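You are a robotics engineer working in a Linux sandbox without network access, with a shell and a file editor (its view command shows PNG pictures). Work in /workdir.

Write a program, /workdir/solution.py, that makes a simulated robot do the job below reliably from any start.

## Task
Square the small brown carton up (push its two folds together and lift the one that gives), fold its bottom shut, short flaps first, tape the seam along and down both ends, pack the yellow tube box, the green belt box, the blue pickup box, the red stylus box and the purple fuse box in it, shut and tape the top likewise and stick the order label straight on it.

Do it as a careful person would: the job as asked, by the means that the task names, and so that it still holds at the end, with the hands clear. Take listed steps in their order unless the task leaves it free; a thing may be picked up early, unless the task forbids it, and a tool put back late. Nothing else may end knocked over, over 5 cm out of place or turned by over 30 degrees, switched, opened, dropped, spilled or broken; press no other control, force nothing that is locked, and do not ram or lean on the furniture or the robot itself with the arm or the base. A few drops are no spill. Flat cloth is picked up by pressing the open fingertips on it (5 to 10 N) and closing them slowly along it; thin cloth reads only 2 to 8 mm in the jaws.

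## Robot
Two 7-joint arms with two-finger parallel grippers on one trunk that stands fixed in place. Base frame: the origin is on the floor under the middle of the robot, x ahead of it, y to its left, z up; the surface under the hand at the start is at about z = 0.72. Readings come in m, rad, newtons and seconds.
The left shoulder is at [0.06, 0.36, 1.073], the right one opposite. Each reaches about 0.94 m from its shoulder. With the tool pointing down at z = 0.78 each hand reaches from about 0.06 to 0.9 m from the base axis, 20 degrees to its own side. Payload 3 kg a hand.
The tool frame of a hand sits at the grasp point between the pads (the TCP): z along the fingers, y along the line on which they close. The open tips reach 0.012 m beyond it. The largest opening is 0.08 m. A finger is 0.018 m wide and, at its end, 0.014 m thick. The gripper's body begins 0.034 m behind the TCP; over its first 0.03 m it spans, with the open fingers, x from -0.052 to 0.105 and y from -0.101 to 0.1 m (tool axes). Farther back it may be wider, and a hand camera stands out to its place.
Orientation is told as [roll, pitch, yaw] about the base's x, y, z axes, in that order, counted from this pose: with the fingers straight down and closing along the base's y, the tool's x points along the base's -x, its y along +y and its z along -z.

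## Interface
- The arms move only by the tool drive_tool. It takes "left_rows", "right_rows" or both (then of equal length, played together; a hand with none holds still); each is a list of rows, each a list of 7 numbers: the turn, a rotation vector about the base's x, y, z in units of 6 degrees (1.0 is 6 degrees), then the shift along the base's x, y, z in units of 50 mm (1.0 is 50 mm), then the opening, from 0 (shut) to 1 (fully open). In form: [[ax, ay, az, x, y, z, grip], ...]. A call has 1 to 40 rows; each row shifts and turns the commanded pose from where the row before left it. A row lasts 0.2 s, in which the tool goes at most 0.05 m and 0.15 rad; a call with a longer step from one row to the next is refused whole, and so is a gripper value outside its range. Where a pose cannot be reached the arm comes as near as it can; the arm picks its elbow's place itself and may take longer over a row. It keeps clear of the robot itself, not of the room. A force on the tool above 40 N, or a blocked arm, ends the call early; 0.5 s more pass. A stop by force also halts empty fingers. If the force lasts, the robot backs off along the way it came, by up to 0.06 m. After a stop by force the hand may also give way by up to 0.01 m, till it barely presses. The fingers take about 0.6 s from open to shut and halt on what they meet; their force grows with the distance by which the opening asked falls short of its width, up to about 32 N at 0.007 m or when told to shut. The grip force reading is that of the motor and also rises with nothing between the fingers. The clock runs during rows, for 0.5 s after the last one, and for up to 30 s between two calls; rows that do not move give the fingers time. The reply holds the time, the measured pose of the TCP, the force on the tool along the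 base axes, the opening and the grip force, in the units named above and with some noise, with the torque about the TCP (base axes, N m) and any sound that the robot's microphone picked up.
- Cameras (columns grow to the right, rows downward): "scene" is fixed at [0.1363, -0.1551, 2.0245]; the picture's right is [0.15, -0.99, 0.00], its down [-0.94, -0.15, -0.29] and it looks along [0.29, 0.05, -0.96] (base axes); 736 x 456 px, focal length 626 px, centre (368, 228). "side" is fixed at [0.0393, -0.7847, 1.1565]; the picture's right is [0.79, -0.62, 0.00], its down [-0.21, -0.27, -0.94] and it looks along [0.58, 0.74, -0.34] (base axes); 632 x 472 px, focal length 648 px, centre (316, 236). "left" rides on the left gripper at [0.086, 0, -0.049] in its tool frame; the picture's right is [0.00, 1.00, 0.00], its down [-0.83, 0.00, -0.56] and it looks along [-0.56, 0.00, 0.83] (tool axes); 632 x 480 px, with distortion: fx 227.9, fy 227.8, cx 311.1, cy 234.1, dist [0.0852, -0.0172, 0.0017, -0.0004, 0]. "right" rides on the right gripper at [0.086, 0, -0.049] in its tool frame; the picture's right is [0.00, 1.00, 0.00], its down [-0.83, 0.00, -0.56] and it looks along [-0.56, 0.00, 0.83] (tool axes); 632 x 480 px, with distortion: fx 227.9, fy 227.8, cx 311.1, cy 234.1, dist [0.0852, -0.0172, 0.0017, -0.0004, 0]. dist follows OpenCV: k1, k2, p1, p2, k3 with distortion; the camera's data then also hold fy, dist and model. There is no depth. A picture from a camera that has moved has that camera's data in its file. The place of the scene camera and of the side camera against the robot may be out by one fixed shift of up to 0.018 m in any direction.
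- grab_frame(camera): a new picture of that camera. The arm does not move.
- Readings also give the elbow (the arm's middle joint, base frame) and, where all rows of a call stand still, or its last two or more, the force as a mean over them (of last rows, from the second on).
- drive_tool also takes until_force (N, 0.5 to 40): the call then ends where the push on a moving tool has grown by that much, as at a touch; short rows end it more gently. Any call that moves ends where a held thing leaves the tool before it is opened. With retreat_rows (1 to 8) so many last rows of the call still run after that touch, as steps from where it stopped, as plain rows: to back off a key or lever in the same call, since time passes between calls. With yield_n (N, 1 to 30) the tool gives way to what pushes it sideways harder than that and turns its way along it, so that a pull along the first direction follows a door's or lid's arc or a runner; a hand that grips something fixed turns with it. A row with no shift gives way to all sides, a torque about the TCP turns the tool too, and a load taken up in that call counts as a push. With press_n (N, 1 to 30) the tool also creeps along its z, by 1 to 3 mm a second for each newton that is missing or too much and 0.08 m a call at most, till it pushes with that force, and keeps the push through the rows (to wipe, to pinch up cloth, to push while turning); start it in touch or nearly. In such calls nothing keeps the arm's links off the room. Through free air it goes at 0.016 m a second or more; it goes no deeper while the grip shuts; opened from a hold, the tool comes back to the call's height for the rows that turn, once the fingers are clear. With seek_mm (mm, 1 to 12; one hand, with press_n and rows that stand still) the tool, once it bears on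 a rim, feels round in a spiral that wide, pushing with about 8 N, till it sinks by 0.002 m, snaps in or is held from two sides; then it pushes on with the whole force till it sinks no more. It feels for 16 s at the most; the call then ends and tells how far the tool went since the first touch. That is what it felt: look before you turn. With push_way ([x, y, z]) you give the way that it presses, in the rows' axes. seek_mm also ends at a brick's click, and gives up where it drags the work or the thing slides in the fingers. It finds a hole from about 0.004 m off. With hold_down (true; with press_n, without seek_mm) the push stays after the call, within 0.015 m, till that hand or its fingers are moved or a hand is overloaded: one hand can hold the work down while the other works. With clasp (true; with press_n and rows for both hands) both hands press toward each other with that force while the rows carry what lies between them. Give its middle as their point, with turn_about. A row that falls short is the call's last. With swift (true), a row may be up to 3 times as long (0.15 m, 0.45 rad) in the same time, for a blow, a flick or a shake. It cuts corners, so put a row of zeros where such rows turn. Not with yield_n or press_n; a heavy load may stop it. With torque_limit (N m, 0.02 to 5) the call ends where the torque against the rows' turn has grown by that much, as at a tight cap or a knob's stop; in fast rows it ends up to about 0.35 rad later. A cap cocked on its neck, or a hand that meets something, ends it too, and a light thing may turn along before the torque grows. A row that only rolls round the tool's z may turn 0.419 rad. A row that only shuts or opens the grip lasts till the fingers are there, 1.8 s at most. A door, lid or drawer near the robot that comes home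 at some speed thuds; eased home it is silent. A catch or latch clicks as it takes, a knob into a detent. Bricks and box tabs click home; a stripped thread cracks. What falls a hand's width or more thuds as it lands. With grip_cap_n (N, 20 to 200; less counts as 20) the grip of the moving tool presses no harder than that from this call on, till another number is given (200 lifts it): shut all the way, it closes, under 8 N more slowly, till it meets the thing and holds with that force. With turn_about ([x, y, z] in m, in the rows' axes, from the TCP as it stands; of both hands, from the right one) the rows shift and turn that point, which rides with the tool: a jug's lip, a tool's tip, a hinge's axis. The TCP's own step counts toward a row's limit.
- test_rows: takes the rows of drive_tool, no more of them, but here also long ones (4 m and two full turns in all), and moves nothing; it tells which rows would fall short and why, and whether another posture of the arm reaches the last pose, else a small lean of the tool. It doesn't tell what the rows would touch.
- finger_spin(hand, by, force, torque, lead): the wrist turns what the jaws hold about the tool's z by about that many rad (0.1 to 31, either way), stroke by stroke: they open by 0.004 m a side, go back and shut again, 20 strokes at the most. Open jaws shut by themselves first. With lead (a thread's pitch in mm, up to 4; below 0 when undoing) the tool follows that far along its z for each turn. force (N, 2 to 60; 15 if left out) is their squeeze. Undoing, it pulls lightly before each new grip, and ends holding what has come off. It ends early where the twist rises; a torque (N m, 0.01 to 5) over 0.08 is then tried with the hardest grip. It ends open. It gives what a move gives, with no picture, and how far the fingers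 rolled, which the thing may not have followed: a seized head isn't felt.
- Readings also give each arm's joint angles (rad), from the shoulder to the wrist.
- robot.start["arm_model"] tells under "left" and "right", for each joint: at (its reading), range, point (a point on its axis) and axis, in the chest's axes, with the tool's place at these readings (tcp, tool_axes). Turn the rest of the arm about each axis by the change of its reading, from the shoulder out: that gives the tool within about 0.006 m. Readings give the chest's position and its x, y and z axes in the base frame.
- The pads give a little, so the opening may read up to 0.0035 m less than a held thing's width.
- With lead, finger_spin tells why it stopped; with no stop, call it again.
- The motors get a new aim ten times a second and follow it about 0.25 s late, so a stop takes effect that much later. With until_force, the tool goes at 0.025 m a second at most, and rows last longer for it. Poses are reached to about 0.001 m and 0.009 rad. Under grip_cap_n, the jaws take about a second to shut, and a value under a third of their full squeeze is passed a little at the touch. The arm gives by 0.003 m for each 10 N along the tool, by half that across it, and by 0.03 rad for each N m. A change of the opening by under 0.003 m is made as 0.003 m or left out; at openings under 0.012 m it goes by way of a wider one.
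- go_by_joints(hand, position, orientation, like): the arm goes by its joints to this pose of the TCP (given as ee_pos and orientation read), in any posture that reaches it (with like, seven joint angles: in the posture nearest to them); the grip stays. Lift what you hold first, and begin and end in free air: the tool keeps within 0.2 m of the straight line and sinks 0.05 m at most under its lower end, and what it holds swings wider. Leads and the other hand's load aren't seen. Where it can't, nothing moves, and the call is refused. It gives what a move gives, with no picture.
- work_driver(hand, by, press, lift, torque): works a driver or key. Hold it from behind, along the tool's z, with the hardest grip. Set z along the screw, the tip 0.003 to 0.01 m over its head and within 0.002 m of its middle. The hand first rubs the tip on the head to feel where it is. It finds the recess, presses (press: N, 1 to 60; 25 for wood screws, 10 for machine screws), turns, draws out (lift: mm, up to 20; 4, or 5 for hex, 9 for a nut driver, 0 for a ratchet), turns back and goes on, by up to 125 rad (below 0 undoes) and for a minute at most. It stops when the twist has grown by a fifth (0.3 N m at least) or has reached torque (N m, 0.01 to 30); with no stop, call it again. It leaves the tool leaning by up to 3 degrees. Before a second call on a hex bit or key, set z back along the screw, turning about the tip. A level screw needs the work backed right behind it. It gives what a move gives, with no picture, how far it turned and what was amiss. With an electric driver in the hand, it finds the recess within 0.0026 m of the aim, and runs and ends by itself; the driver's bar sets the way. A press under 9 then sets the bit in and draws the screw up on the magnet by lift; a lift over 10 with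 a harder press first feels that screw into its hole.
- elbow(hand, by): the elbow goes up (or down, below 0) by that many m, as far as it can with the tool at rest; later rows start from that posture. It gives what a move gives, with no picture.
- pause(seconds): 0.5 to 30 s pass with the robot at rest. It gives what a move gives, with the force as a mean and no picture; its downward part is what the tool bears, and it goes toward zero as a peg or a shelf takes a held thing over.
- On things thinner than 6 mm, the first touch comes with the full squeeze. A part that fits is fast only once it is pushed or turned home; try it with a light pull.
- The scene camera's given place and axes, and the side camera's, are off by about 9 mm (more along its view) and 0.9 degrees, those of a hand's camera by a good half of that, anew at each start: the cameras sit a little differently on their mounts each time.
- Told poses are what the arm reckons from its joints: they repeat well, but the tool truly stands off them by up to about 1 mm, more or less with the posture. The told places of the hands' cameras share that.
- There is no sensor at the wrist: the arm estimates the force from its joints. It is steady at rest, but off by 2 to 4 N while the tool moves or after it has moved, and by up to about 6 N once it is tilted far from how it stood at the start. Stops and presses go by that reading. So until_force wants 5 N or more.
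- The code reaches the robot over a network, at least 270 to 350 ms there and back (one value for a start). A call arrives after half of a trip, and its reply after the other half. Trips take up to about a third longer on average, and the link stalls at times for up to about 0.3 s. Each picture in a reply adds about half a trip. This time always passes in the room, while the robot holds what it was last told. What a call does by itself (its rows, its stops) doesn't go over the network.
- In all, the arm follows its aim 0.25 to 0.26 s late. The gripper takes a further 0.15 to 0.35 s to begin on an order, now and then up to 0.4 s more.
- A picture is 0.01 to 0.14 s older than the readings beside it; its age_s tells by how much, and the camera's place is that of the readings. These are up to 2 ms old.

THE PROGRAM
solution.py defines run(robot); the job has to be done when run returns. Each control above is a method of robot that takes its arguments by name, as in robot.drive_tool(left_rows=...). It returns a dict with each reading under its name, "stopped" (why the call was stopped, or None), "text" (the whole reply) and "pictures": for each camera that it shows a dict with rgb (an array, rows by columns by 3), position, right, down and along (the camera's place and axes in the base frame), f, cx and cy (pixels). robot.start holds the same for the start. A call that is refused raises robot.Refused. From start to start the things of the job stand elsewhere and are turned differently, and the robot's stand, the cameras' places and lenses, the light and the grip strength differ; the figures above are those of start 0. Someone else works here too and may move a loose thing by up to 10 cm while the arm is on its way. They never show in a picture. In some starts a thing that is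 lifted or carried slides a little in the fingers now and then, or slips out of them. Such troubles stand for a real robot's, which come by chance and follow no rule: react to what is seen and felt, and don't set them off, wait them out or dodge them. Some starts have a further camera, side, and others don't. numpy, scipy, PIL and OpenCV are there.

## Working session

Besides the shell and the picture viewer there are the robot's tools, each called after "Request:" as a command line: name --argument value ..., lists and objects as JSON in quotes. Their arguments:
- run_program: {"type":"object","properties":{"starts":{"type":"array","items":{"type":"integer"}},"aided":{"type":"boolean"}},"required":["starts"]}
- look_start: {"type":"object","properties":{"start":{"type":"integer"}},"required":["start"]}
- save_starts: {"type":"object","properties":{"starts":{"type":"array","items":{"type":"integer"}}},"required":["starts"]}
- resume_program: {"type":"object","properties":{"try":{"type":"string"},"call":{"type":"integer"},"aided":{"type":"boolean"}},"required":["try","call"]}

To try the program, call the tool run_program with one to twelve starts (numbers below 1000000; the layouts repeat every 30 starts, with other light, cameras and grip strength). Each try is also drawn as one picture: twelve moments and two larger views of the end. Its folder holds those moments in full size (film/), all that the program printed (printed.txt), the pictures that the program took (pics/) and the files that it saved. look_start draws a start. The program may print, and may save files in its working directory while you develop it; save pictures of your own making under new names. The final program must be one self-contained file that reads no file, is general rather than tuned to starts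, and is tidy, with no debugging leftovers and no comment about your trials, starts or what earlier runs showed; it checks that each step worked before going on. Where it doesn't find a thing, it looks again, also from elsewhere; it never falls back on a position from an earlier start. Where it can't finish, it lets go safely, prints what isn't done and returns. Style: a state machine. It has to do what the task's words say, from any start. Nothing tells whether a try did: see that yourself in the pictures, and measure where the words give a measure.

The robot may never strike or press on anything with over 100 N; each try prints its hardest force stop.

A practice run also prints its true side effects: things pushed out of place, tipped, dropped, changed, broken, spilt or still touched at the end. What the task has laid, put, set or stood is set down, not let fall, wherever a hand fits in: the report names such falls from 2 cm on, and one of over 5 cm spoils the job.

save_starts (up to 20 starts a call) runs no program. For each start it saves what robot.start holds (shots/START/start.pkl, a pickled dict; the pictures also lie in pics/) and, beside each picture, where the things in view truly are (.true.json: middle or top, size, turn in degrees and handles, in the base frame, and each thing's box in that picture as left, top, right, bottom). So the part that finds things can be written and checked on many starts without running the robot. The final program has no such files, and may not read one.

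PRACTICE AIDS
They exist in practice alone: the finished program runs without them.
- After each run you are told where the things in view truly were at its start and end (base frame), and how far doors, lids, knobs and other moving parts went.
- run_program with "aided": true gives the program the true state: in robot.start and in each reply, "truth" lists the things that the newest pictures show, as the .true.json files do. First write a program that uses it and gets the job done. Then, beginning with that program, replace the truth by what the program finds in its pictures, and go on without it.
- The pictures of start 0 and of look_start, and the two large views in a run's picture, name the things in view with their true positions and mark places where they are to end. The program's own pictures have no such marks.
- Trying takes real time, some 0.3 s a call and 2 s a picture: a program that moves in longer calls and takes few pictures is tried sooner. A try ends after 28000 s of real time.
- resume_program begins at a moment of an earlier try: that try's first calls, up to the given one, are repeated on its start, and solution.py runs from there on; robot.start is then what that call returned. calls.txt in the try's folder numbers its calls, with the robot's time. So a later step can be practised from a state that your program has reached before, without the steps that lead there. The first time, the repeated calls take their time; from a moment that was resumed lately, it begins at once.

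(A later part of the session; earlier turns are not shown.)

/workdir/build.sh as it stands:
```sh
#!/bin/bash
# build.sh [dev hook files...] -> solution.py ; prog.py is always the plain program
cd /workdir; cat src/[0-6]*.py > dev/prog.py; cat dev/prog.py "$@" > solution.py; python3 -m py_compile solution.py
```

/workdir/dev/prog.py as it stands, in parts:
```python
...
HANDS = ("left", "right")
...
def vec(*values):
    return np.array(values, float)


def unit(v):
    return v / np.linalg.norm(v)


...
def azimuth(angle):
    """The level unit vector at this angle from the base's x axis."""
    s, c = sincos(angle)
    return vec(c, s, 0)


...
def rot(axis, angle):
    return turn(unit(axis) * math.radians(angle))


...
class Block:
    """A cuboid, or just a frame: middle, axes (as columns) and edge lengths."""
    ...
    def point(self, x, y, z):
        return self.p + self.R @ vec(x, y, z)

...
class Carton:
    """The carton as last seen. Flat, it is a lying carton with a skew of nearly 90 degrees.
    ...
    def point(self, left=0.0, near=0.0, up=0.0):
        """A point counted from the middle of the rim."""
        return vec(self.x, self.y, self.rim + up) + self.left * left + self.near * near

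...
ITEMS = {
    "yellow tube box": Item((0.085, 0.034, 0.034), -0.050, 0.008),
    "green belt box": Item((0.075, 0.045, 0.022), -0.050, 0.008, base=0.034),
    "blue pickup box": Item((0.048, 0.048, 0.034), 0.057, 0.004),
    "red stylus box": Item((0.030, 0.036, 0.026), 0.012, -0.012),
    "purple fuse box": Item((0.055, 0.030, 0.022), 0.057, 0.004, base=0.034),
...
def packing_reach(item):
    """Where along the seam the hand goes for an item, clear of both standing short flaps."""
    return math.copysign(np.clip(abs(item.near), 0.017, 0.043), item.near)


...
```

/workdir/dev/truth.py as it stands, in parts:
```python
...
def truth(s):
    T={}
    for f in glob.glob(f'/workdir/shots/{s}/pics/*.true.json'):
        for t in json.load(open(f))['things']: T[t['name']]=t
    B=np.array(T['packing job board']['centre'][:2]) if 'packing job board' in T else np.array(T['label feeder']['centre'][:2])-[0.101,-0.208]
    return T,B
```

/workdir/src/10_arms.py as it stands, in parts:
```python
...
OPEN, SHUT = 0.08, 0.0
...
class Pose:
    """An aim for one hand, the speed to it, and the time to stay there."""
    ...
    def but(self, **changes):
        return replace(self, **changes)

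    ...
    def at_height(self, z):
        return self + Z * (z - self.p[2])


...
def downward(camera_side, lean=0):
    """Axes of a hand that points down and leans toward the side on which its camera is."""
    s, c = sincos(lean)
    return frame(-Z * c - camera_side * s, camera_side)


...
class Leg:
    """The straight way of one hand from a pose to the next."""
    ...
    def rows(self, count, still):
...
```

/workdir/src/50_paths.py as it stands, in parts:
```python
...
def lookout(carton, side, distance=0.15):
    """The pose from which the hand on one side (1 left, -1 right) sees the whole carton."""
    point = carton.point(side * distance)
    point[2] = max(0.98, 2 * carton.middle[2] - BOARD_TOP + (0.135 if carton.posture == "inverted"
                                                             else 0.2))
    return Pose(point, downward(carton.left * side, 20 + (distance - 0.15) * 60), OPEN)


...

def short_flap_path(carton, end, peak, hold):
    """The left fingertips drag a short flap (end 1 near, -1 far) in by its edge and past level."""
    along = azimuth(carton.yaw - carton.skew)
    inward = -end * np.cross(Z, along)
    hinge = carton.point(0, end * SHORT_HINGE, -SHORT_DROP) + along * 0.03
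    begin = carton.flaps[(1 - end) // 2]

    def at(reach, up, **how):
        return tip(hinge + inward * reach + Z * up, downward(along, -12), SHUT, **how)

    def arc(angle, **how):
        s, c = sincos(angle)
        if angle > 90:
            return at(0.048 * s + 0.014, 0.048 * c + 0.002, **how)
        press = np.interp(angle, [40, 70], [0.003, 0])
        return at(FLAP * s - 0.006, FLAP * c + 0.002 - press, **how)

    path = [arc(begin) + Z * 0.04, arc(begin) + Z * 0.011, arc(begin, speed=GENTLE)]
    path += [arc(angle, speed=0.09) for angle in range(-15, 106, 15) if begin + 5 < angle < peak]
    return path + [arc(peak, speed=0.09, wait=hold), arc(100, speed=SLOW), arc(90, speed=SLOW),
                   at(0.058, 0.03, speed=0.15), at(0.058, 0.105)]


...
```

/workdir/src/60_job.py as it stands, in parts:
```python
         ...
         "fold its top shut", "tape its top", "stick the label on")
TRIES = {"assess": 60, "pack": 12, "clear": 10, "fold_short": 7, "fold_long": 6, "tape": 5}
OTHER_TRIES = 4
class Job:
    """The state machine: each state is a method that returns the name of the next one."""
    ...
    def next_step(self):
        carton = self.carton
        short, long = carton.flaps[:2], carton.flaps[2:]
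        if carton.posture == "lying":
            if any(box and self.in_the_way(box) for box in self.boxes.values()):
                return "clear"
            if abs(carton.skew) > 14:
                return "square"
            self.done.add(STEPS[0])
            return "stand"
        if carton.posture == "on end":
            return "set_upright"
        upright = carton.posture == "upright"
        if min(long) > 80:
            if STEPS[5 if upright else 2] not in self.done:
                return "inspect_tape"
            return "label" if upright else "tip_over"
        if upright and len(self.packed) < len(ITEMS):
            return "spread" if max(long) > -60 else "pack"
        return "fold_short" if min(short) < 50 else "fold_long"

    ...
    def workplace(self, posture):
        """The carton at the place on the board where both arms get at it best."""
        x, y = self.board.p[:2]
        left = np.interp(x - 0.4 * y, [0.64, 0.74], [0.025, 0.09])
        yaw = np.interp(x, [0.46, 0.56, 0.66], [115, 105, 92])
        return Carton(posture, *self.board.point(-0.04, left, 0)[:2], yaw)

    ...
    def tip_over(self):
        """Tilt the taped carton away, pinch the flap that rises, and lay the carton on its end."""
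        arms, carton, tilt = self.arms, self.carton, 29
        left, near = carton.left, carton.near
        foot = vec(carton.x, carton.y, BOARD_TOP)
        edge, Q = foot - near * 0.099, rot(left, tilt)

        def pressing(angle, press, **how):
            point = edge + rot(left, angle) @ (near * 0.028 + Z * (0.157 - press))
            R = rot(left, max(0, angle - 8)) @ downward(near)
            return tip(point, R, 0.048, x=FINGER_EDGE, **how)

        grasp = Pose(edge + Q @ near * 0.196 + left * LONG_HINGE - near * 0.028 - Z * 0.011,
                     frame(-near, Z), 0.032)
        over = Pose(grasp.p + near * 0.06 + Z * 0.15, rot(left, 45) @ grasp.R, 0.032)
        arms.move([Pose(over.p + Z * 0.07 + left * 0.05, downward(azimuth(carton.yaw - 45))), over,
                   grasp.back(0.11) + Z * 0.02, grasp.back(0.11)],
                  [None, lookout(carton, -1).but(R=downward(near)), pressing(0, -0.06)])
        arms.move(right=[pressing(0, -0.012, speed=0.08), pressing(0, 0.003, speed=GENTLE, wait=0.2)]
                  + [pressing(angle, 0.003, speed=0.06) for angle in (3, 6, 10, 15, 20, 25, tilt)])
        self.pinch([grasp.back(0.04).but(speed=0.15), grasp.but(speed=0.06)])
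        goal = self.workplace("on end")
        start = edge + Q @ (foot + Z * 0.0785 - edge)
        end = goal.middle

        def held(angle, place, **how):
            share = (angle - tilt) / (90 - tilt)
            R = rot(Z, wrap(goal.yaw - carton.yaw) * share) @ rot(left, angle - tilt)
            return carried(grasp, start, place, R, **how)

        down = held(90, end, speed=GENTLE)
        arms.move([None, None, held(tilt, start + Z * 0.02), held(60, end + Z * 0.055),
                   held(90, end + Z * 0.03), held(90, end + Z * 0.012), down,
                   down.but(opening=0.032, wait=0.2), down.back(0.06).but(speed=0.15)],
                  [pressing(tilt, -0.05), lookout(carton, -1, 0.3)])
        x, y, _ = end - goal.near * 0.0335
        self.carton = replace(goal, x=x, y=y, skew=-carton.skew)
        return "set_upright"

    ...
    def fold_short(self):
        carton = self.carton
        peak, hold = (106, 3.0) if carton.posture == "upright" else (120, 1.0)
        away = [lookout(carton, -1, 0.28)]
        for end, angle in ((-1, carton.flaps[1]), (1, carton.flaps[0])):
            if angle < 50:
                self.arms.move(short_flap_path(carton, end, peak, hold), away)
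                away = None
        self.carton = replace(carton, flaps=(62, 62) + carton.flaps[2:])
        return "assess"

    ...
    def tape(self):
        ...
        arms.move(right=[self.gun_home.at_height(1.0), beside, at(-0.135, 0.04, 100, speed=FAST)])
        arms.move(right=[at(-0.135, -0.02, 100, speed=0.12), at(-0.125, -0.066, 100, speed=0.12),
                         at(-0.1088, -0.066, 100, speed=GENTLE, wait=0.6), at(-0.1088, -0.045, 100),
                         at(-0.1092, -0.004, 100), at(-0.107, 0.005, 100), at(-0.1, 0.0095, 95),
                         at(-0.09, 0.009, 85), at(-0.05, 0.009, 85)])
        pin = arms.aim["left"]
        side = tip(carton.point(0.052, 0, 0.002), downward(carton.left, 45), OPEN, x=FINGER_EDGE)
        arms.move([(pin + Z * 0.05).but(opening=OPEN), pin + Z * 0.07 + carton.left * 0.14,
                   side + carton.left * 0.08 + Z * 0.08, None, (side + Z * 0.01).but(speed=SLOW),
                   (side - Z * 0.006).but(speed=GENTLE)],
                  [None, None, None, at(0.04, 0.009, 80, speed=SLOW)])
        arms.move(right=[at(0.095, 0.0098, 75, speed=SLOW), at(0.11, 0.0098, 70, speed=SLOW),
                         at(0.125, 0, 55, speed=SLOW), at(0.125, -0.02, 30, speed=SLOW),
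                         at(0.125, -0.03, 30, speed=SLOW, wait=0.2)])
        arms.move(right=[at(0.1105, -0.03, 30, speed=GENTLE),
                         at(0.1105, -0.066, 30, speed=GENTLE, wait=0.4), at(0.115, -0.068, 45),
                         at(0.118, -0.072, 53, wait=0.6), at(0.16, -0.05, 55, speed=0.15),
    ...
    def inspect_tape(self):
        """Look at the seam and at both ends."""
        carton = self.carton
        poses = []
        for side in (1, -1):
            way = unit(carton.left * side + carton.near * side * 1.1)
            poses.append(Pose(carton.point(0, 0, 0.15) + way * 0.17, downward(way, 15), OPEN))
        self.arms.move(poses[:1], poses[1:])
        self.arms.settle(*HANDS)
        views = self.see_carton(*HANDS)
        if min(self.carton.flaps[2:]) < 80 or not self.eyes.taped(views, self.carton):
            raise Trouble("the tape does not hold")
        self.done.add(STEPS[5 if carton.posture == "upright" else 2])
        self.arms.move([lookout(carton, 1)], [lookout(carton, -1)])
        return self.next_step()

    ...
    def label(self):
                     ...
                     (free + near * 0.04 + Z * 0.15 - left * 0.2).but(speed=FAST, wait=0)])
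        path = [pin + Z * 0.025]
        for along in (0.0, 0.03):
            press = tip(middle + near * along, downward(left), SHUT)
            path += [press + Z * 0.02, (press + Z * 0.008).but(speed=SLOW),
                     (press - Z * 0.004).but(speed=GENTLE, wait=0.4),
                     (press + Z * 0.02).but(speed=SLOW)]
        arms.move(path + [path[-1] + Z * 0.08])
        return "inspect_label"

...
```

```bash
cd /workdir && python3 - <<'E'
s=open('src/50_paths.py').read()
s=s.replace('''def short_flap_path(carton, end, peak, hold):
    """The left fingertips drag a short flap (end 1 near, -1 far) in by its edge and past level."""
    along = azimuth(carton.yaw - carton.skew)
    inward = -end * np.cross(Z, along)
''','''def short_flap_path(carton, side, end, peak, hold):
    """Fingertips drag a short flap (end 1 near, -1 far) inward by its edge and on past level."""
    along = azimuth(carton.yaw - carton.skew) * side
    inward = -end * side * np.cross(Z, along)
''')
open('src/50_paths.py','w').write(s)
s=open('src/60_job.py').read()
s=s.replace('''        away = [lookout(carton, -1, 0.28)]
        for end, angle in ((-1, carton.flaps[1]), (1, carton.flaps[0])):
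            if angle < 50:
                self.arms.move(short_flap_path(carton, end, peak, hold), away)
                away = None
''','''        side = 1 if carton.y > -0.1 or carton.x < 0.54 else -1
        worker, other = HANDS[::side]
        self.arms.move(**{other: [lookout(carton, -side, 0.28)]})
        for end, angle in ((-1, carton.flaps[1]), (1, carton.flaps[0])):
            if angle < 50:
                self.arms.move(**{worker: short_flap_path(carton, side, end, peak, hold)})
''')
s=s.replace('''            way = unit(carton.left * side + carton.near * side * 1.1)
            poses.append(Pose(carton.point(0, 0, 0.15) + way * 0.17, downward(way, 15), OPEN))''','''            way = unit(carton.left * 0.6 - carton.near) * side
            poses.append(Pose(carton.point(0, 0, 0.14) + way * 0.15, downward(way), OPEN))''')
s=s.replace("self.arms, self.carton, 29","self.arms, self.carton, 27")
s=s.replace("""            point = edge + rot(left, angle) @ (near * 0.028 + Z * (0.157 - press))
            R = rot(left, max(0, angle - 8)) @ downward(near)""","""            point = edge + rot(left, angle) @ (near * 0.028 - left * 0.01 + Z * (0.157 - press))
            R = rot(left, max(0, angle - 13)) @ downward(near)""")
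s=s.replace("(3, 6, 10, 15, 20, 25, tilt)","(3, 6, 10, 15, 20, 24, tilt)")
s=s.replace("[pressing(tilt, -0.05), lookout(carton, -1, 0.3)])","[pressing(tilt, 0) + Z * 0.06, lookout(carton, -1, 0.3)])")
s=s.replace("""        left = np.interp(x - 0.4 * y, [0.64, 0.74], [0.025, 0.09])
        yaw = np.interp(x, [0.46, 0.56, 0.66], [115, 105, 92])
        return Carton(posture, *self.board.point(-0.04, left, 0)[:2], yaw)""","""        left = np.interp(x - y, [0.76, 0.86], [0.03, 0.06])
        ahead = np.interp(x, [0.51, 0.61], [-0.035, -0.055])
        yaw = np.interp(x, [0.46, 0.56, 0.66], [110, 100, 84])
        return Carton(posture, *self.board.point(ahead, left, 0)[:2], yaw)""")
s=s.replace("side + carton.left * 0.08 + Z * 0.08, None","side + carton.left * 0.04 + Z * 0.05, None")
open('src/60_job.py','w').write(s)
E
cat > dev/h_rehearse.py <<'E'

# ---- dev: rehearsal with test_rows
class RecArms(Arms):
    def __init__(s):
        s.aim={'left':Pose(vec(0.44,0.14,1.06),downward(-X),0.08),'right':Pose(vec(0.44,-0.32,1.06),downward(-X),0.08)}; s.W=[]; s.tag=''
    def width(s,h): return 0.0032 if h=='left' else 0.022
    def settle(s,*h): pass
    def unwind(s,h,pose): s.move(**{h:[pose]})
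    def move(s,left=None,right=None,**o):
        for a,b in itertools.zip_longest(left or [],right or []):
            for h,x in (('left',a),('right',b)):
                if x: s.aim[h]=x.but(opening=x.opening if x.opening is not None else s.aim[h].opening)
            s.W.append((s.tag,s.aim['left'],s.aim['right']))
class FakeEyes:
    def look(s,*c): return []
    def find_carton(s,v,e,b): return e
    def find_gun(s,v,b): return Block(b.point(0.038,-0.319,0.044),np.eye(3))
    def find_label(s,v,b): return Block(b.point(0.063,-0.208,0.075),np.eye(3))
    def taped(s,*a): return True
    def labelled(s,*a): return True
def record(B,dx,dy,phi):
    j=Job.__new__(Job); j.arms=RecArms(); j.eyes=FakeEyes(); j.board=Block(vec(*B,0.73),np.eye(3)); j.boxes={}; j.packed=[]; j.done=set(); j.gun_home=None
    j.workplace=lambda po: Carton(po,B[0]+dx,B[1]+dy,phi)
    j.carton=Carton('lying',B[0]-0.025,B[1]+0.016,0,5)
    def do(*names):
        for n in names: j.arms.tag=n+('T' if j.carton.posture=='upright' else ''); getattr(j,n)()
    do('assess','stand','assess','fold_short','assess','fold_long','tape','inspect_tape','tip_over','set_upright','assess','spread','assess')
    j.arms.tag='pack'; j.arms.move(right=[lookout(j.carton,-1,0.25)])
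    for it in list(ITEMS.values())[1:4]:
        r=packing_reach(it); p=Pose(j.carton.point(it.left,r),downward(j.carton.near*-np.sign(r)))
        j.arms.move([Pose(vec(B[0],B[1]+0.3,0.95),downward(Y)),p.at_height(0.94),p.at_height(0.787),p.at_height(0.96)])
    j.packed=list(ITEMS)
    do('assess','fold_short','assess','fold_long','tape','inspect_tape','label','inspect_label')
    return j.arms.W
def rehearse(robot,arms,W,tags):
    ks=[k for k,w in enumerate(W) if w[0] in tags]; k0=ks[0]
    pts=[(k-k0,W[k][1],W[k][2]) for k in [k0-1]+ks]
    if tags[0].startswith('tape'): pts=[(-2,W[k0-1][1]+Z*0.1,W[k0-1][2])]+pts[:38]
    for tol in (0.001,0.01,0.02,0.03,0.045,0.06):
        now=dict(arms.aim); rows={h:[] for h in HANDS}; lab=[]
        for n,(k,*g) in enumerate(pts):
            legs={h:Leg(h,now[h],x) for h,x in zip(HANDS,g)}
            size=max(np.linalg.norm(l.shift)+0.15*np.linalg.norm(l.swing+l.rest) for l in legs.values())
            if size<tol: continue
            c=2 if any(l.swing.any() for l in legs.values()) else 1
            for h,l in legs.items(): rows[h]+=l.rows(c,0); now[h]=l.goal
            lab+=[k]*c
        if len(lab)<=40: break
    try: t=robot.test_rows(left_rows=rows['left'],right_rows=rows['right'])['text']
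    except robot.Refused as e: return 'REFUSED '+str(e)[:100]
    if 'fall short' not in t: return None
    import re
    t=re.sub(r'; no clear posture[^)]*|; another posture[^)]*| \(1 is at the shoulder\)| hand would fall short','',t.replace('\n',' '))
    t=re.sub(r'row ((\d+, )*\d+)',lambda m:'@'+','.join(str(lab[int(x)-1]) for x in m.group(1).split(', ')),t)
    return t[:260]
def run(robot):
    import time
    T={t['name']:t for t in robot.start['truth']}
    B=np.array(T['packing job board']['centre'][:2]) if 'packing job board' in T else np.array(T['label feeder']['centre'][:2])-[0.101,-0.208]
    j=Job(robot); j.board=Block(vec(*B,0.73),np.eye(3)); c=j.workplace('upright'); arms=j.arms
    arms.move([Pose(vec(0.44, 0.14, 1.06), downward(-X), OPEN)],[Pose(vec(0.44, -0.32, 1.06), downward(-X), OPEN)])
    arms.move([lookout(c,1)],[lookout(c,-1)]); arms.settle(*HANDS); t0=time.time()
    for dphi in PHIS:
        cand=(B,c.x-B[0],c.y-B[1],c.yaw+dphi); W=record(*cand); print('B',B,'cand',np.round(cand[1:],3))
        for tags in STEPTAGS:
            r=rehearse(robot,arms,W,tags)
            if r: print('   ',tags[0],r,flush=True)
    print('real',time.time()-t0)
PHIS=(0,-12,12)
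STEPTAGS=(('stand',),('fold_short',),('fold_long',),('tape',),('inspect_tape',),('tip_over',),('set_upright',),('spreadT',),('pack',),('fold_shortT',),('fold_longT',),('tapeT',),('inspect_tapeT',),('labelT',))
E
./build.sh dev/h_rehearse.py
```

```text
(no output)
```

Request:
run_program --starts '[3,25,18,20,9,15,4,16,6,1,5,11]' --aided true

```text
start 3: the program ran to its end; ended at 23 s after 44 calls; force stops 0; side effects: none; picture: runs/048_start3/film.png
truly, at the start (base frame, m): small brown carton middle [0.435, 0.068, 0.732], turned -90.0 degrees; yellow tube box middle [0.585, 0.255, 0.747], turned -90.0 degrees; small brown carton inside top [0.398, 0.067, 0.801], turned -90.0 degrees; green belt box middle [0.505, 0.255, 0.741], turned -90.0 degrees; blue pickup box middle [0.366, 0.329, 0.747], turned 95.0 degrees; red stylus box middle [0.651, 0.192, 0.733], turned 96.0 degrees; purple fuse box middle [0.34, 0.255, 0.741], turned -90.0 degrees; order label middle [0.523, -0.258, 0.805], turned -90.0 degrees; small brown carton back wall middle [0.435, -0.067, 0.74], turned to 178.0 degrees (shut 90.0, open 0.0); small brown carton back bottom flap middle [0.357, -0.067, 0.74], turned to 0.0 degrees (shut 90.0, open 0.0); small brown carton back top flap middle [0.513, -0.067, 0.74], turned to 0.0 degrees (shut 90.0, open 0.0); packing job board middle [0.46, -0.05, 0.725], turned -90.0 degrees; small brown carton front bottom flap middle [0.357, 0.068, 0.732], turned to 0.0 degrees (shut 90.0, open 0.0); small brown carton left wall middle [0.435, 0.1, 0.738], turned to 2.0 degrees (shut 90.0, open 0.0); small brown carton left bottom flap middle [0.361, 0.1, 0.738], turned to 0.0 degrees (shut 90.0, open 0.0); small brown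 carton front top flap middle [0.513, 0.068, 0.732], turned to 0.0 degrees (shut 90.0, open 0.0)
truly, at the end (base frame, m): small brown carton middle [0.435, 0.068, 0.732], turned -90.0 degrees; yellow tube box middle [0.585, 0.255, 0.747], turned -90.0 degrees; small brown carton inside top [0.398, 0.067, 0.801], turned -90.0 degrees; green belt box middle [0.505, 0.255, 0.741], turned -90.0 degrees; blue pickup box middle [0.366, 0.329, 0.747], turned 95.0 degrees; red stylus box middle [0.651, 0.192, 0.733], turned 96.0 degrees; purple fuse box middle [0.34, 0.255, 0.741], turned -90.0 degrees; order label middle [0.523, -0.258, 0.805], turned -90.0 degrees; small brown carton left bottom flap middle [0.361, 0.1, 0.738], turned to 0.0 degrees (shut 90.0, open 0.0); label feeder middle [0.561, -0.258, 0.767], turned -90.0 degrees; small brown carton left wall middle [0.435, 0.1, 0.738], turned to 2.0 degrees (shut 90.0, open 0.0); small brown carton front bottom flap middle [0.357, 0.068, 0.732], turned to 0.0 degrees (shut 90.0, open 0.0); small brown carton right top flap middle [0.509, -0.1, 0.734], turned to -0.0 degrees (shut 90.0, open 0.0); small brown carton right wall middle [0.435, -0.1, 0.734], turned to 2.0 degrees (shut 90.0, open 0.0); small brown carton back top flap middle [0.513, -0.067, 0.74], turned to 0.0 degrees (shut 90.0, open 0.0); small brown carton back wall middle [0.435, -0.067, 0.74], turned to 178.0 degrees (shut 90.0, open 0.0)
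truly, parts that move: small brown carton back wall turns from 90 (shut) to 0 (open) degrees: 178 at the start, 178 to 178 on the way, 178 at the end; small brown carton back bottom flap turns from 90 (shut) to 0 (open) degrees: 0 at the start, 0 to 0 on the way, 0 at the end; small brown carton back top flap turns from 90 (shut) to 0 (open) degrees: 0 at the start, 0 to 0 on the way, 0 at the end; small brown carton front bottom flap turns from 90 (shut) to 0 (open) degrees: 0 at the start, 0 to 0 on the way, 0 at the end; small brown carton left wall turns from 90 (shut) to 0 (open) degrees: 2 at the start, 2 to 2 on the way, 2 at the end; small brown carton left bottom flap turns from 90 (shut) to 0 (open) degrees: 0 at the start, 0 to 0 on the way, 0 at the end; small brown carton front top flap turns from 90 (shut) to 0 (open) degrees: 0 at the start, 0 to 0 on the way, 0 at the end; small brown carton left top flap turns from 90 (shut) to 0 (open) degrees: 0 at the start, 0 to 0 on the way, 0 at the end
B [ 0.46 -0.05] cand [-3.5e-02  3.0e-02  1.1e+02]
    stand left: @5,6,7,8,9,10,11,13 (@5: the arm would meet the robot's body; short by 0.06 m and 0.297 rad)
    tape right: @26,27,28,29,30,32,33 (@26: joint 4 at its end; short by 0.09 m and 0.436 rad)
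    tapeT right: @26,27,28,29 (@26: joint 4, 7 at its end; short by 0.054 m and 0.262 rad)
B [ 0.46 -0.05] cand [-3.5e-02  3.0e-02  9.8e+01]
    stand left: @5,6,7,8,9,10,11,13 (@5: the arm would meet the robot's body; short by 0.058 m and 0.297 rad)
    tape right: @25,26,27,28,29,30,31,32,33 (@25: joint 4 at its end; short by 0.032 m and 0.122 rad)
    tapeT right: @25,26,27,28,29,30,32,33,34 (@25: joint 4 at its end; short by 0.017 m and 0.07 rad)
B [ 0.46 -0.05] cand [-3.50e-02  3.00e-02  1.22e+02]
    stand left: @5,6,7,8,9,10,11,13 (@5: the arm would meet the robot's body; short by 0.06 m and 0.297 rad)
real 78.34072804450989

start 25: the program ran to its end; ended at 19 s after 44 calls; force stops 0; side effects: none; picture: runs/048_start25/film.png
truly, at the start (base frame, m): small brown carton middle [0.435, 0.018, 0.732], turned -90.0 degrees; yellow tube box middle [0.585, 0.205, 0.747], turned -90.0 degrees; small brown carton inside top [0.398, 0.017, 0.801], turned -90.0 degrees; green belt box middle [0.505, 0.205, 0.741], turned -90.0 degrees; blue pickup box middle [0.42, 0.25, 0.747], turned -90.0 degrees; red stylus box middle [0.42, 0.17, 0.743], turned -90.0 degrees; purple fuse box middle [0.34, 0.205, 0.741], turned -90.0 degrees; order label middle [0.523, -0.308, 0.805], turned -90.0 degrees; small brown carton back top flap middle [0.513, -0.117, 0.74], turned to 0.0 degrees (shut 90.0, open 0.0); small brown carton back wall middle [0.435, -0.117, 0.74], turned to 178.0 degrees (shut 90.0, open 0.0); packing job board middle [0.46, -0.1, 0.725], turned -90.0 degrees; small brown carton front top flap middle [0.513, 0.018, 0.732], turned to 0.0 degrees (shut 90.0, open 0.0); small brown carton back bottom flap middle [0.357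, -0.117, 0.74], turned to 0.0 degrees (shut 90.0, open 0.0); small brown carton left top flap middle [0.509, 0.05, 0.738], turned to 0.0 degrees (shut 90.0, open 0.0); small brown carton left wall middle [0.435, 0.05, 0.738], turned to 2.0 degrees (shut 90.0, open 0.0); carton leaflet middle [0.733, -0.1, 0.853], turned -90.0 degrees
truly, at the end (base frame, m): small brown carton middle [0.435, 0.018, 0.732], turned -90.0 degrees; yellow tube box middle [0.585, 0.205, 0.747], turned -90.0 degrees; small brown carton inside top [0.398, 0.017, 0.801], turned -90.0 degrees; green belt box middle [0.505, 0.205, 0.741], turned -90.0 degrees; blue pickup box middle [0.42, 0.25, 0.747], turned -90.0 degrees; red stylus box middle [0.42, 0.17, 0.743], turned -90.0 degrees; purple fuse box middle [0.34, 0.205, 0.741], turned -90.0 degrees; order label middle [0.523, -0.308, 0.805], turned -90.0 degrees; small brown carton left bottom flap middle [0.361, 0.05, 0.738], turned to 0.0 degrees (shut 90.0, open 0.0); label feeder middle [0.561, -0.308, 0.767], turned -90.0 degrees; small brown carton left wall middle [0.435, 0.05, 0.738], turned to 2.0 degrees (shut 90.0, open 0.0); small brown carton front bottom flap middle [0.357, 0.018, 0.732], turned to 0.0 degrees (shut 90.0, open 0.0); small brown carton right top flap middle [0.509, -0.15, 0.734], turned to -0.0 degrees (shut 90.0, open 0.0); small brown carton right wall middle [0.435, -0.15, 0.734], turned to 2.0 degrees (shut 90.0, open 0.0); small brown carton back top flap middle [0.513, -0.117, 0.74], turned to 0.0 degrees (shut 90.0, open 0.0); small brown carton back wall middle [0.435, -0.117, 0.74], turned to 178.0 degrees (shut 90.0, open 0.0)
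truly, parts that move: small brown carton back top flap turns from 90 (shut) to 0 (open) degrees: 0 at the start, 0 to 0 on the way, 0 at the end; small brown carton back wall turns from 90 (shut) to 0 (open) degrees: 178 at the start, 178 to 178 on the way, 178 at the end; small brown carton front top flap turns from 90 (shut) to 0 (open) degrees: 0 at the start, 0 to 0 on the way, 0 at the end; small brown carton back bottom flap turns from 90 (shut) to 0 (open) degrees: 0 at the start, 0 to 0 on the way, 0 at the end; small brown carton left top flap turns from 90 (shut) to 0 (open) degrees: 0 at the start, 0 to 0 on the way, 0 at the end; small brown carton left wall turns from 90 (shut) to 0 (open) degrees: 2 at the start, 2 to 2 on the way, 2 at the end; small brown carton left bottom flap turns from 90 (shut) to 0 (open) degrees: 0 at the start, 0 to 0 on the way, 0 at the end; small brown carton front bottom flap turns from 90 (shut) to 0 (open) degrees: 0 at the start, 0 to 0 on the way, 0 at the end
B [ 0.46 -0.1 ] cand [-3.5e-02  3.0e-02  1.1e+02]
    tape right: @26,27,28,29,30,32,33,34 (@26: joint 4 at its end; short by 0.068 m and 0.332 rad)
    tapeT right: @26,27,28,29 (@26: joint 4, 7 at its end; short by 0.061 m and 0.279 rad)
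    labelT right: @2,3,5,6,7 (@2: joint 5 at its end; short by 0.021 m and 0.0 rad)
B [ 0.46 -0.1 ] cand [-3.5e-02  3.0e-02  9.8e+01]
    tape right: @25,26,27,28,29,30,31,32,33 (@25: joint 4 at its end; short by 0.062 m and 0.244 rad)
    tapeT right: @25,26,27,28,29,30,31,32,33,34,35 (@25: joint 4 at its end; short by 0.053 m and 0.209 rad)
    labelT right: @2,3,5,6,7 (@2: joint 5 at its end; short by 0.021 m and 0.0 rad)
B [ 0.46 -0.1 ] cand [-3.50e-02  3.00e-02  1.22e+02]
    tip_over left: @2,3,4,5,6,7,8,9,10,11,12 (@2: the arm would meet the robot's body; short by 0.012 m and 0.07 rad)
    labelT right: @2,3,5,6,7 (@2: joint 5 at its end; short by 0.021 m and 0.0 rad)
real 77.75734853744507

start 18: the program ran to its end; ended at 19 s after 44 calls; force stops 0; side effects: none; picture: runs/048_start18/film.png
truly, at the start (base frame, m): small brown carton middle [0.485, -0.082, 0.732], turned -90.0 degrees; yellow tube box middle [0.635, 0.105, 0.747], turned -90.0 degrees; small brown carton inside top [0.448, -0.083, 0.801], turned -90.0 degrees; green belt box middle [0.555, 0.105, 0.741], turned -90.0 degrees; blue pickup box middle [0.4, 0.169, 0.747], turned -16.0 degrees; red stylus box middle [0.719, 0.081, 0.733], turned -126.0 degrees; purple fuse box middle [0.384, 0.066, 0.741], turned -66.0 degrees; order label middle [0.573, -0.408, 0.805], turned -90.0 degrees; small brown carton back wall middle [0.485, -0.217, 0.74], turned to 178.0 degrees (shut 90.0, open 0.0); small brown carton back top flap middle [0.563, -0.217, 0.74], turned to 0.0 degrees (shut 90.0, open 0.0); small brown carton back bottom flap middle [0.407, -0.217, 0.74], turned to 0.0 degrees (shut 90.0, open 0.0); packing job board middle [0.51, -0.2, 0.725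], turned -90.0 degrees; small brown carton left wall middle [0.485, -0.05, 0.738], turned to 2.0 degrees (shut 90.0, open 0.0); small brown carton front top flap middle [0.563, -0.082, 0.732], turned to 0.0 degrees (shut 90.0, open 0.0); small brown carton front bottom flap middle [0.407, -0.082, 0.732], turned to 0.0 degrees (shut 90.0, open 0.0); small brown carton left top flap middle [0.559, -0.05, 0.738], turned to 0.0 degrees (shut 90.0, open 0.0)
truly, at the end (base frame, m): small brown carton middle [0.485, -0.082, 0.732], turned -90.0 degrees; yellow tube box middle [0.635, 0.105, 0.747], turned -90.0 degrees; small brown carton inside top [0.448, -0.083, 0.801], turned -90.0 degrees; green belt box middle [0.555, 0.105, 0.741], turned -90.0 degrees; blue pickup box middle [0.4, 0.169, 0.747], turned -16.0 degrees; red stylus box middle [0.719, 0.081, 0.733], turned -126.0 degrees; purple fuse box middle [0.384, 0.066, 0.741], turned -66.0 degrees; order label middle [0.573, -0.408, 0.805], turned -90.0 degrees; small brown carton left bottom flap middle [0.411, -0.05, 0.738], turned to 0.0 degrees (shut 90.0, open 0.0); small brown carton left wall middle [0.485, -0.05, 0.738], turned to 2.0 degrees (shut 90.0, open 0.0); label feeder middle [0.611, -0.408, 0.767], turned -90.0 degrees; small brown carton right wall middle [0.485, -0.25, 0.734], turned to 2.0 degrees (shut 90.0, open 0.0); small brown carton front bottom flap middle [0.407, -0.082, 0.732], turned to 0.0 degrees (shut 90.0, open 0.0); small brown carton right top flap middle [0.559, -0.25, 0.734], turned to -0.0 degrees (shut 90.0, open 0.0); small brown carton back wall middle [0.485, -0.217, 0.74], turned to 178.0 degrees (shut 90.0, open 0.0); small brown carton back top flap middle [0.563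, -0.217, 0.74], turned to 0.0 degrees (shut 90.0, open 0.0)
truly, parts that move: small brown carton back wall turns from 90 (shut) to 0 (open) degrees: 178 at the start, 178 to 178 on the way, 178 at the end; small brown carton back top flap turns from 90 (shut) to 0 (open) degrees: 0 at the start, 0 to 0 on the way, 0 at the end; small brown carton back bottom flap turns from 90 (shut) to 0 (open) degrees: 0 at the start, 0 to 0 on the way, 0 at the end; small brown carton left wall turns from 90 (shut) to 0 (open) degrees: 2 at the start, 2 to 2 on the way, 2 at the end; small brown carton front top flap turns from 90 (shut) to 0 (open) degrees: 0 at the start, 0 to 0 on the way, 0 at the end; small brown carton front bottom flap turns from 90 (shut) to 0 (open) degrees: 0 at the start, 0 to 0 on the way, 0 at the end; small brown carton left top flap turns from 90 (shut) to 0 (open) degrees: 0 at the start, 0 to 0 on the way, 0 at the end; small brown carton left bottom flap turns from 90 (shut) to 0 (open) degrees: 0 at the start, 0 to 0 on the way, 0 at the end
B [ 0.51 -0.2 ] cand [-3.50e-02  3.00e-02  1.05e+02]
    tape right: @26,27 (@26: joint 4, 7 at its end; short by 0.01 m and 0.087 rad)
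    labelT right: @3 (@3: joint 2, 5 at its end; short by 0.021 m and 0.017 rad)
B [ 0.51 -0.2 ] cand [-3.5e-02  3.0e-02  9.3e+01]
    tape right: @25,26,27,28,29,30,32,33 (@25: joint 4 at its end; short by 0.028 m and 0.122 rad)
    tapeT right: @25,26,27,28,29,30,31,32,33 (@25: joint 4 at its end; short by 0.015 m and 0.052 rad)
    labelT right: @3,23,24,25,26,27,28,29,30,31,32,33 (@3: joint 2, 5 at its end; short by 0.021 m and 0.017 rad)
B [ 0.51 -0.2 ] cand [-3.50e-02  3.00e-02  1.17e+02]
    tip_over left: @2,3,4,5,6,7,8,9,10,11,12,13 (@2: the arm would meet the other arm; short by 0.06 m and 0.332 rad)
    set_upright left: @1 (@1: the arm would meet the other arm; short by 0.009 m and 0.035 rad)
    labelT right: @3 (@3: joint 2, 5 at its end; short by 0.021 m and 0.017 rad)
real 69.165611743927

start 20: the program ran to its end; ended at 21 s after 44 calls; force stops 0; side effects: none; picture: runs/048_start20/film.png
truly, at the start (base frame, m): small brown carton middle [0.485, 0.118, 0.732], turned -90.0 degrees; yellow tube box middle [0.635, 0.305, 0.747], turned -90.0 degrees; small brown carton inside top [0.448, 0.117, 0.801], turned -90.0 degrees; green belt box middle [0.555, 0.305, 0.741], turned -90.0 degrees; blue pickup box middle [0.47, 0.35, 0.747], turned -90.0 degrees; red stylus box middle [0.47, 0.27, 0.743], turned -90.0 degrees; purple fuse box middle [0.39, 0.305, 0.741], turned -90.0 degrees; order label middle [0.573, -0.208, 0.805], turned -90.0 degrees; carton leaflet middle [0.783, 0.0, 0.853], turned -90.0 degrees; small brown carton back top flap middle [0.563, -0.017, 0.74], turned to 0.0 degrees (shut 90.0, open 0.0); small brown carton back wall middle [0.485, -0.017, 0.74], turned to 178.0 degrees (shut 90.0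, open 0.0); packing job board middle [0.51, 0.0, 0.725], turned -90.0 degrees; small brown carton front top flap middle [0.563, 0.118, 0.732], turned to 0.0 degrees (shut 90.0, open 0.0); small brown carton left top flap middle [0.559, 0.15, 0.738], turned to 0.0 degrees (shut 90.0, open 0.0); label feeder middle [0.611, -0.208, 0.767], turned -90.0 degrees; small brown carton left wall middle [0.485, 0.15, 0.738], turned to 2.0 degrees (shut 90.0, open 0.0)
truly, at the end (base frame, m): small brown carton middle [0.485, 0.118, 0.732], turned -90.0 degrees; yellow tube box middle [0.635, 0.305, 0.747], turned -90.0 degrees; small brown carton inside top [0.448, 0.117, 0.801], turned -90.0 degrees; green belt box middle [0.555, 0.305, 0.741], turned -90.0 degrees; blue pickup box middle [0.47, 0.35, 0.747], turned -90.0 degrees; red stylus box middle [0.47, 0.27, 0.743], turned -90.0 degrees; purple fuse box middle [0.39, 0.305, 0.741], turned -90.0 degrees; order label middle [0.573, -0.208, 0.805], turned -90.0 degrees; small brown carton left bottom flap middle [0.411, 0.15, 0.738], turned to 0.0 degrees (shut 90.0, open 0.0); label feeder middle [0.611, -0.208, 0.767], turned -90.0 degrees; small brown carton left wall middle [0.485, 0.15, 0.738], turned to 2.0 degrees (shut 90.0, open 0.0); small brown carton right wall middle [0.485, -0.05, 0.734], turned to 2.0 degrees (shut 90.0, open 0.0); small brown carton front bottom flap middle [0.407, 0.118, 0.732], turned to 0.0 degrees (shut 90.0, open 0.0); small brown carton right top flap middle [0.559, -0.05, 0.734], turned to -0.0 degrees (shut 90.0, open 0.0); small brown carton back wall middle [0.485, -0.017, 0.74], turned to 178.0 degrees (shut 90.0, open 0.0); small brown carton back top flap middle [0.563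, -0.017, 0.74], turned to 0.0 degrees (shut 90.0, open 0.0)
truly, parts that move: small brown carton back top flap turns from 90 (shut) to 0 (open) degrees: 0 at the start, 0 to 0 on the way, 0 at the end; small brown carton back wall turns from 90 (shut) to 0 (open) degrees: 178 at the start, 178 to 178 on the way, 178 at the end; small brown carton front top flap turns from 90 (shut) to 0 (open) degrees: 0 at the start, 0 to 0 on the way, 0 at the end; small brown carton left top flap turns from 90 (shut) to 0 (open) degrees: 0 at the start, 0 to 0 on the way, 0 at the end; small brown carton left wall turns from 90 (shut) to 0 (open) degrees: 2 at the start, 2 to 2 on the way, 2 at the end; small brown carton left bottom flap turns from 90 (shut) to 0 (open) degrees: 0 at the start, 0 to 0 on the way, 0 at the end; small brown carton front bottom flap turns from 90 (shut) to 0 (open) degrees: 0 at the start, 0 to 0 on the way, 0 at the end; small brown carton back bottom flap turns from 90 (shut) to 0 (open) degrees: 0 at the start, 0 to 0 on the way, 0 at the end
B [0.51 0.  ] cand [-3.50e-02  3.00e-02  1.05e+02]
    stand left: @5,6,7,8,9,10,11,13 (@5: the arm would meet the robot's body; short by 0.066 m and 0.332 rad)
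    tape right: @26,27,28,29 (@26: joint 7 at its end; short by 0.027 m and 0.122 rad)
B [0.51 0.  ] cand [-3.5e-02  3.0e-02  9.3e+01]
    stand left: @5,6,7,8,9,10,11,13 (@5: the arm would meet the robot's body; short by 0.065 m and 0.332 rad)
    tape right: @26,27,28,29 (@26: joint 4, 7 at its end; short by 0.027 m and 0.122 rad)
    tapeT right: @26 (@26: joint 4, 7 at its end; short by 0.011 m and 0.052 rad)
B [0.51 0.  ] cand [-3.50e-02  3.00e-02  1.17e+02]
    stand left: @5,6,7,8,9,10,11,13 (@5: the arm would meet the robot's body; short by 0.066 m and 0.332 rad)
real 68.00119256973267

start 9: the program ran to its end; ended at 23 s after 44 calls; force stops 0; side effects: none; picture: runs/048_start9/film.png
truly, at the start (base frame, m): small brown carton middle [0.535, -0.082, 0.732], turned -90.0 degrees; yellow tube box middle [0.685, 0.105, 0.747], turned -90.0 degrees; small brown carton inside top [0.498, -0.083, 0.801], turned -90.0 degrees; green belt box middle [0.767, 0.079, 0.736], turned 135.0 degrees; blue pickup box middle [0.504, 0.203, 0.744], turned -12.0 degrees; red stylus box middle [0.691, -0.089, 0.743], turned -75.0 degrees; purple fuse box middle [0.44, 0.105, 0.741], turned -90.0 degrees; order label middle [0.623, -0.408, 0.805], turned -90.0 degrees; small brown carton right wall middle [0.535, -0.25, 0.734], turned to 2.0 degrees (shut 90.0, open 0.0); label feeder middle [0.661, -0.408, 0.767], turned -90.0 degrees; small brown carton back wall middle [0.535, -0.217, 0.74], turned to 178.0 degrees (shut 90.0, open 0.0); small brown carton right bottom flap middle [0.461, -0.25, 0.734], turned to -0.0 degrees (shut 90.0, open 0.0); small brown carton back bottom flap middle [0.457, -0.217, 0.74], turned to 0.0 degrees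 (shut 90.0, open 0.0); small brown carton right top flap middle [0.609, -0.25, 0.734], turned to -0.0 degrees (shut 90.0, open 0.0); small brown carton back top flap middle [0.613, -0.217, 0.74], turned to 0.0 degrees (shut 90.0, open 0.0); packing job board middle [0.56, -0.2, 0.725], turned -90.0 degrees
truly, at the end (base frame, m): small brown carton middle [0.535, -0.082, 0.732], turned -90.0 degrees; yellow tube box middle [0.685, 0.105, 0.747], turned -90.0 degrees; small brown carton inside top [0.498, -0.083, 0.801], turned -90.0 degrees; green belt box middle [0.767, 0.079, 0.736], turned 135.0 degrees; blue pickup box middle [0.504, 0.203, 0.744], turned -12.0 degrees; red stylus box middle [0.691, -0.089, 0.743], turned -75.0 degrees; purple fuse box middle [0.44, 0.105, 0.741], turned -90.0 degrees; order label middle [0.623, -0.408, 0.805], turned -90.0 degrees; small brown carton left bottom flap middle [0.461, -0.05, 0.738], turned to 0.0 degrees (shut 90.0, open 0.0); small brown carton left wall middle [0.535, -0.05, 0.738], turned to 2.0 degrees (shut 90.0, open 0.0); small brown carton right wall middle [0.535, -0.25, 0.734], turned to 2.0 degrees (shut 90.0, open 0.0); label feeder middle [0.661, -0.408, 0.767], turned -90.0 degrees; small brown carton front bottom flap middle [0.457, -0.082, 0.732], turned to 0.0 degrees (shut 90.0, open 0.0); small brown carton back wall middle [0.535, -0.217, 0.74], turned to 178.0 degrees (shut 90.0, open 0.0); small brown carton right top flap middle [0.609, -0.25, 0.734], turned to -0.0 degrees (shut 90.0, open 0.0); small brown carton right bottom flap middle [0.461, -0.25, 0.734], turned to -0.0 degrees (shut 90.0, open 0.0)
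truly, parts that move: small brown carton right wall turns from 90 (shut) to 0 (open) degrees: 2 at the start, 2 to 2 on the way, 2 at the end; small brown carton back wall turns from 90 (shut) to 0 (open) degrees: 178 at the start, 178 to 178 on the way, 178 at the end; small brown carton right bottom flap turns from 90 (shut) to 0 (open) degrees: -0 at the start, -0 to -0 on the way, -0 at the end; small brown carton back bottom flap turns from 90 (shut) to 0 (open) degrees: 0 at the start, 0 to 0 on the way, 0 at the end; small brown carton right top flap turns from 90 (shut) to 0 (open) degrees: -0 at the start, -0 to -0 on the way, -0 at the end; small brown carton back top flap turns from 90 (shut) to 0 (open) degrees: 0 at the start, 0 to 0 on the way, 0 at the end; small brown carton left bottom flap turns from 90 (shut) to 0 (open) degrees: 0 at the start, 0 to 0 on the way, 0 at the end; small brown carton left wall turns from 90 (shut) to 0 (open) degrees: 2 at the start, 2 to 2 on the way, 2 at the end
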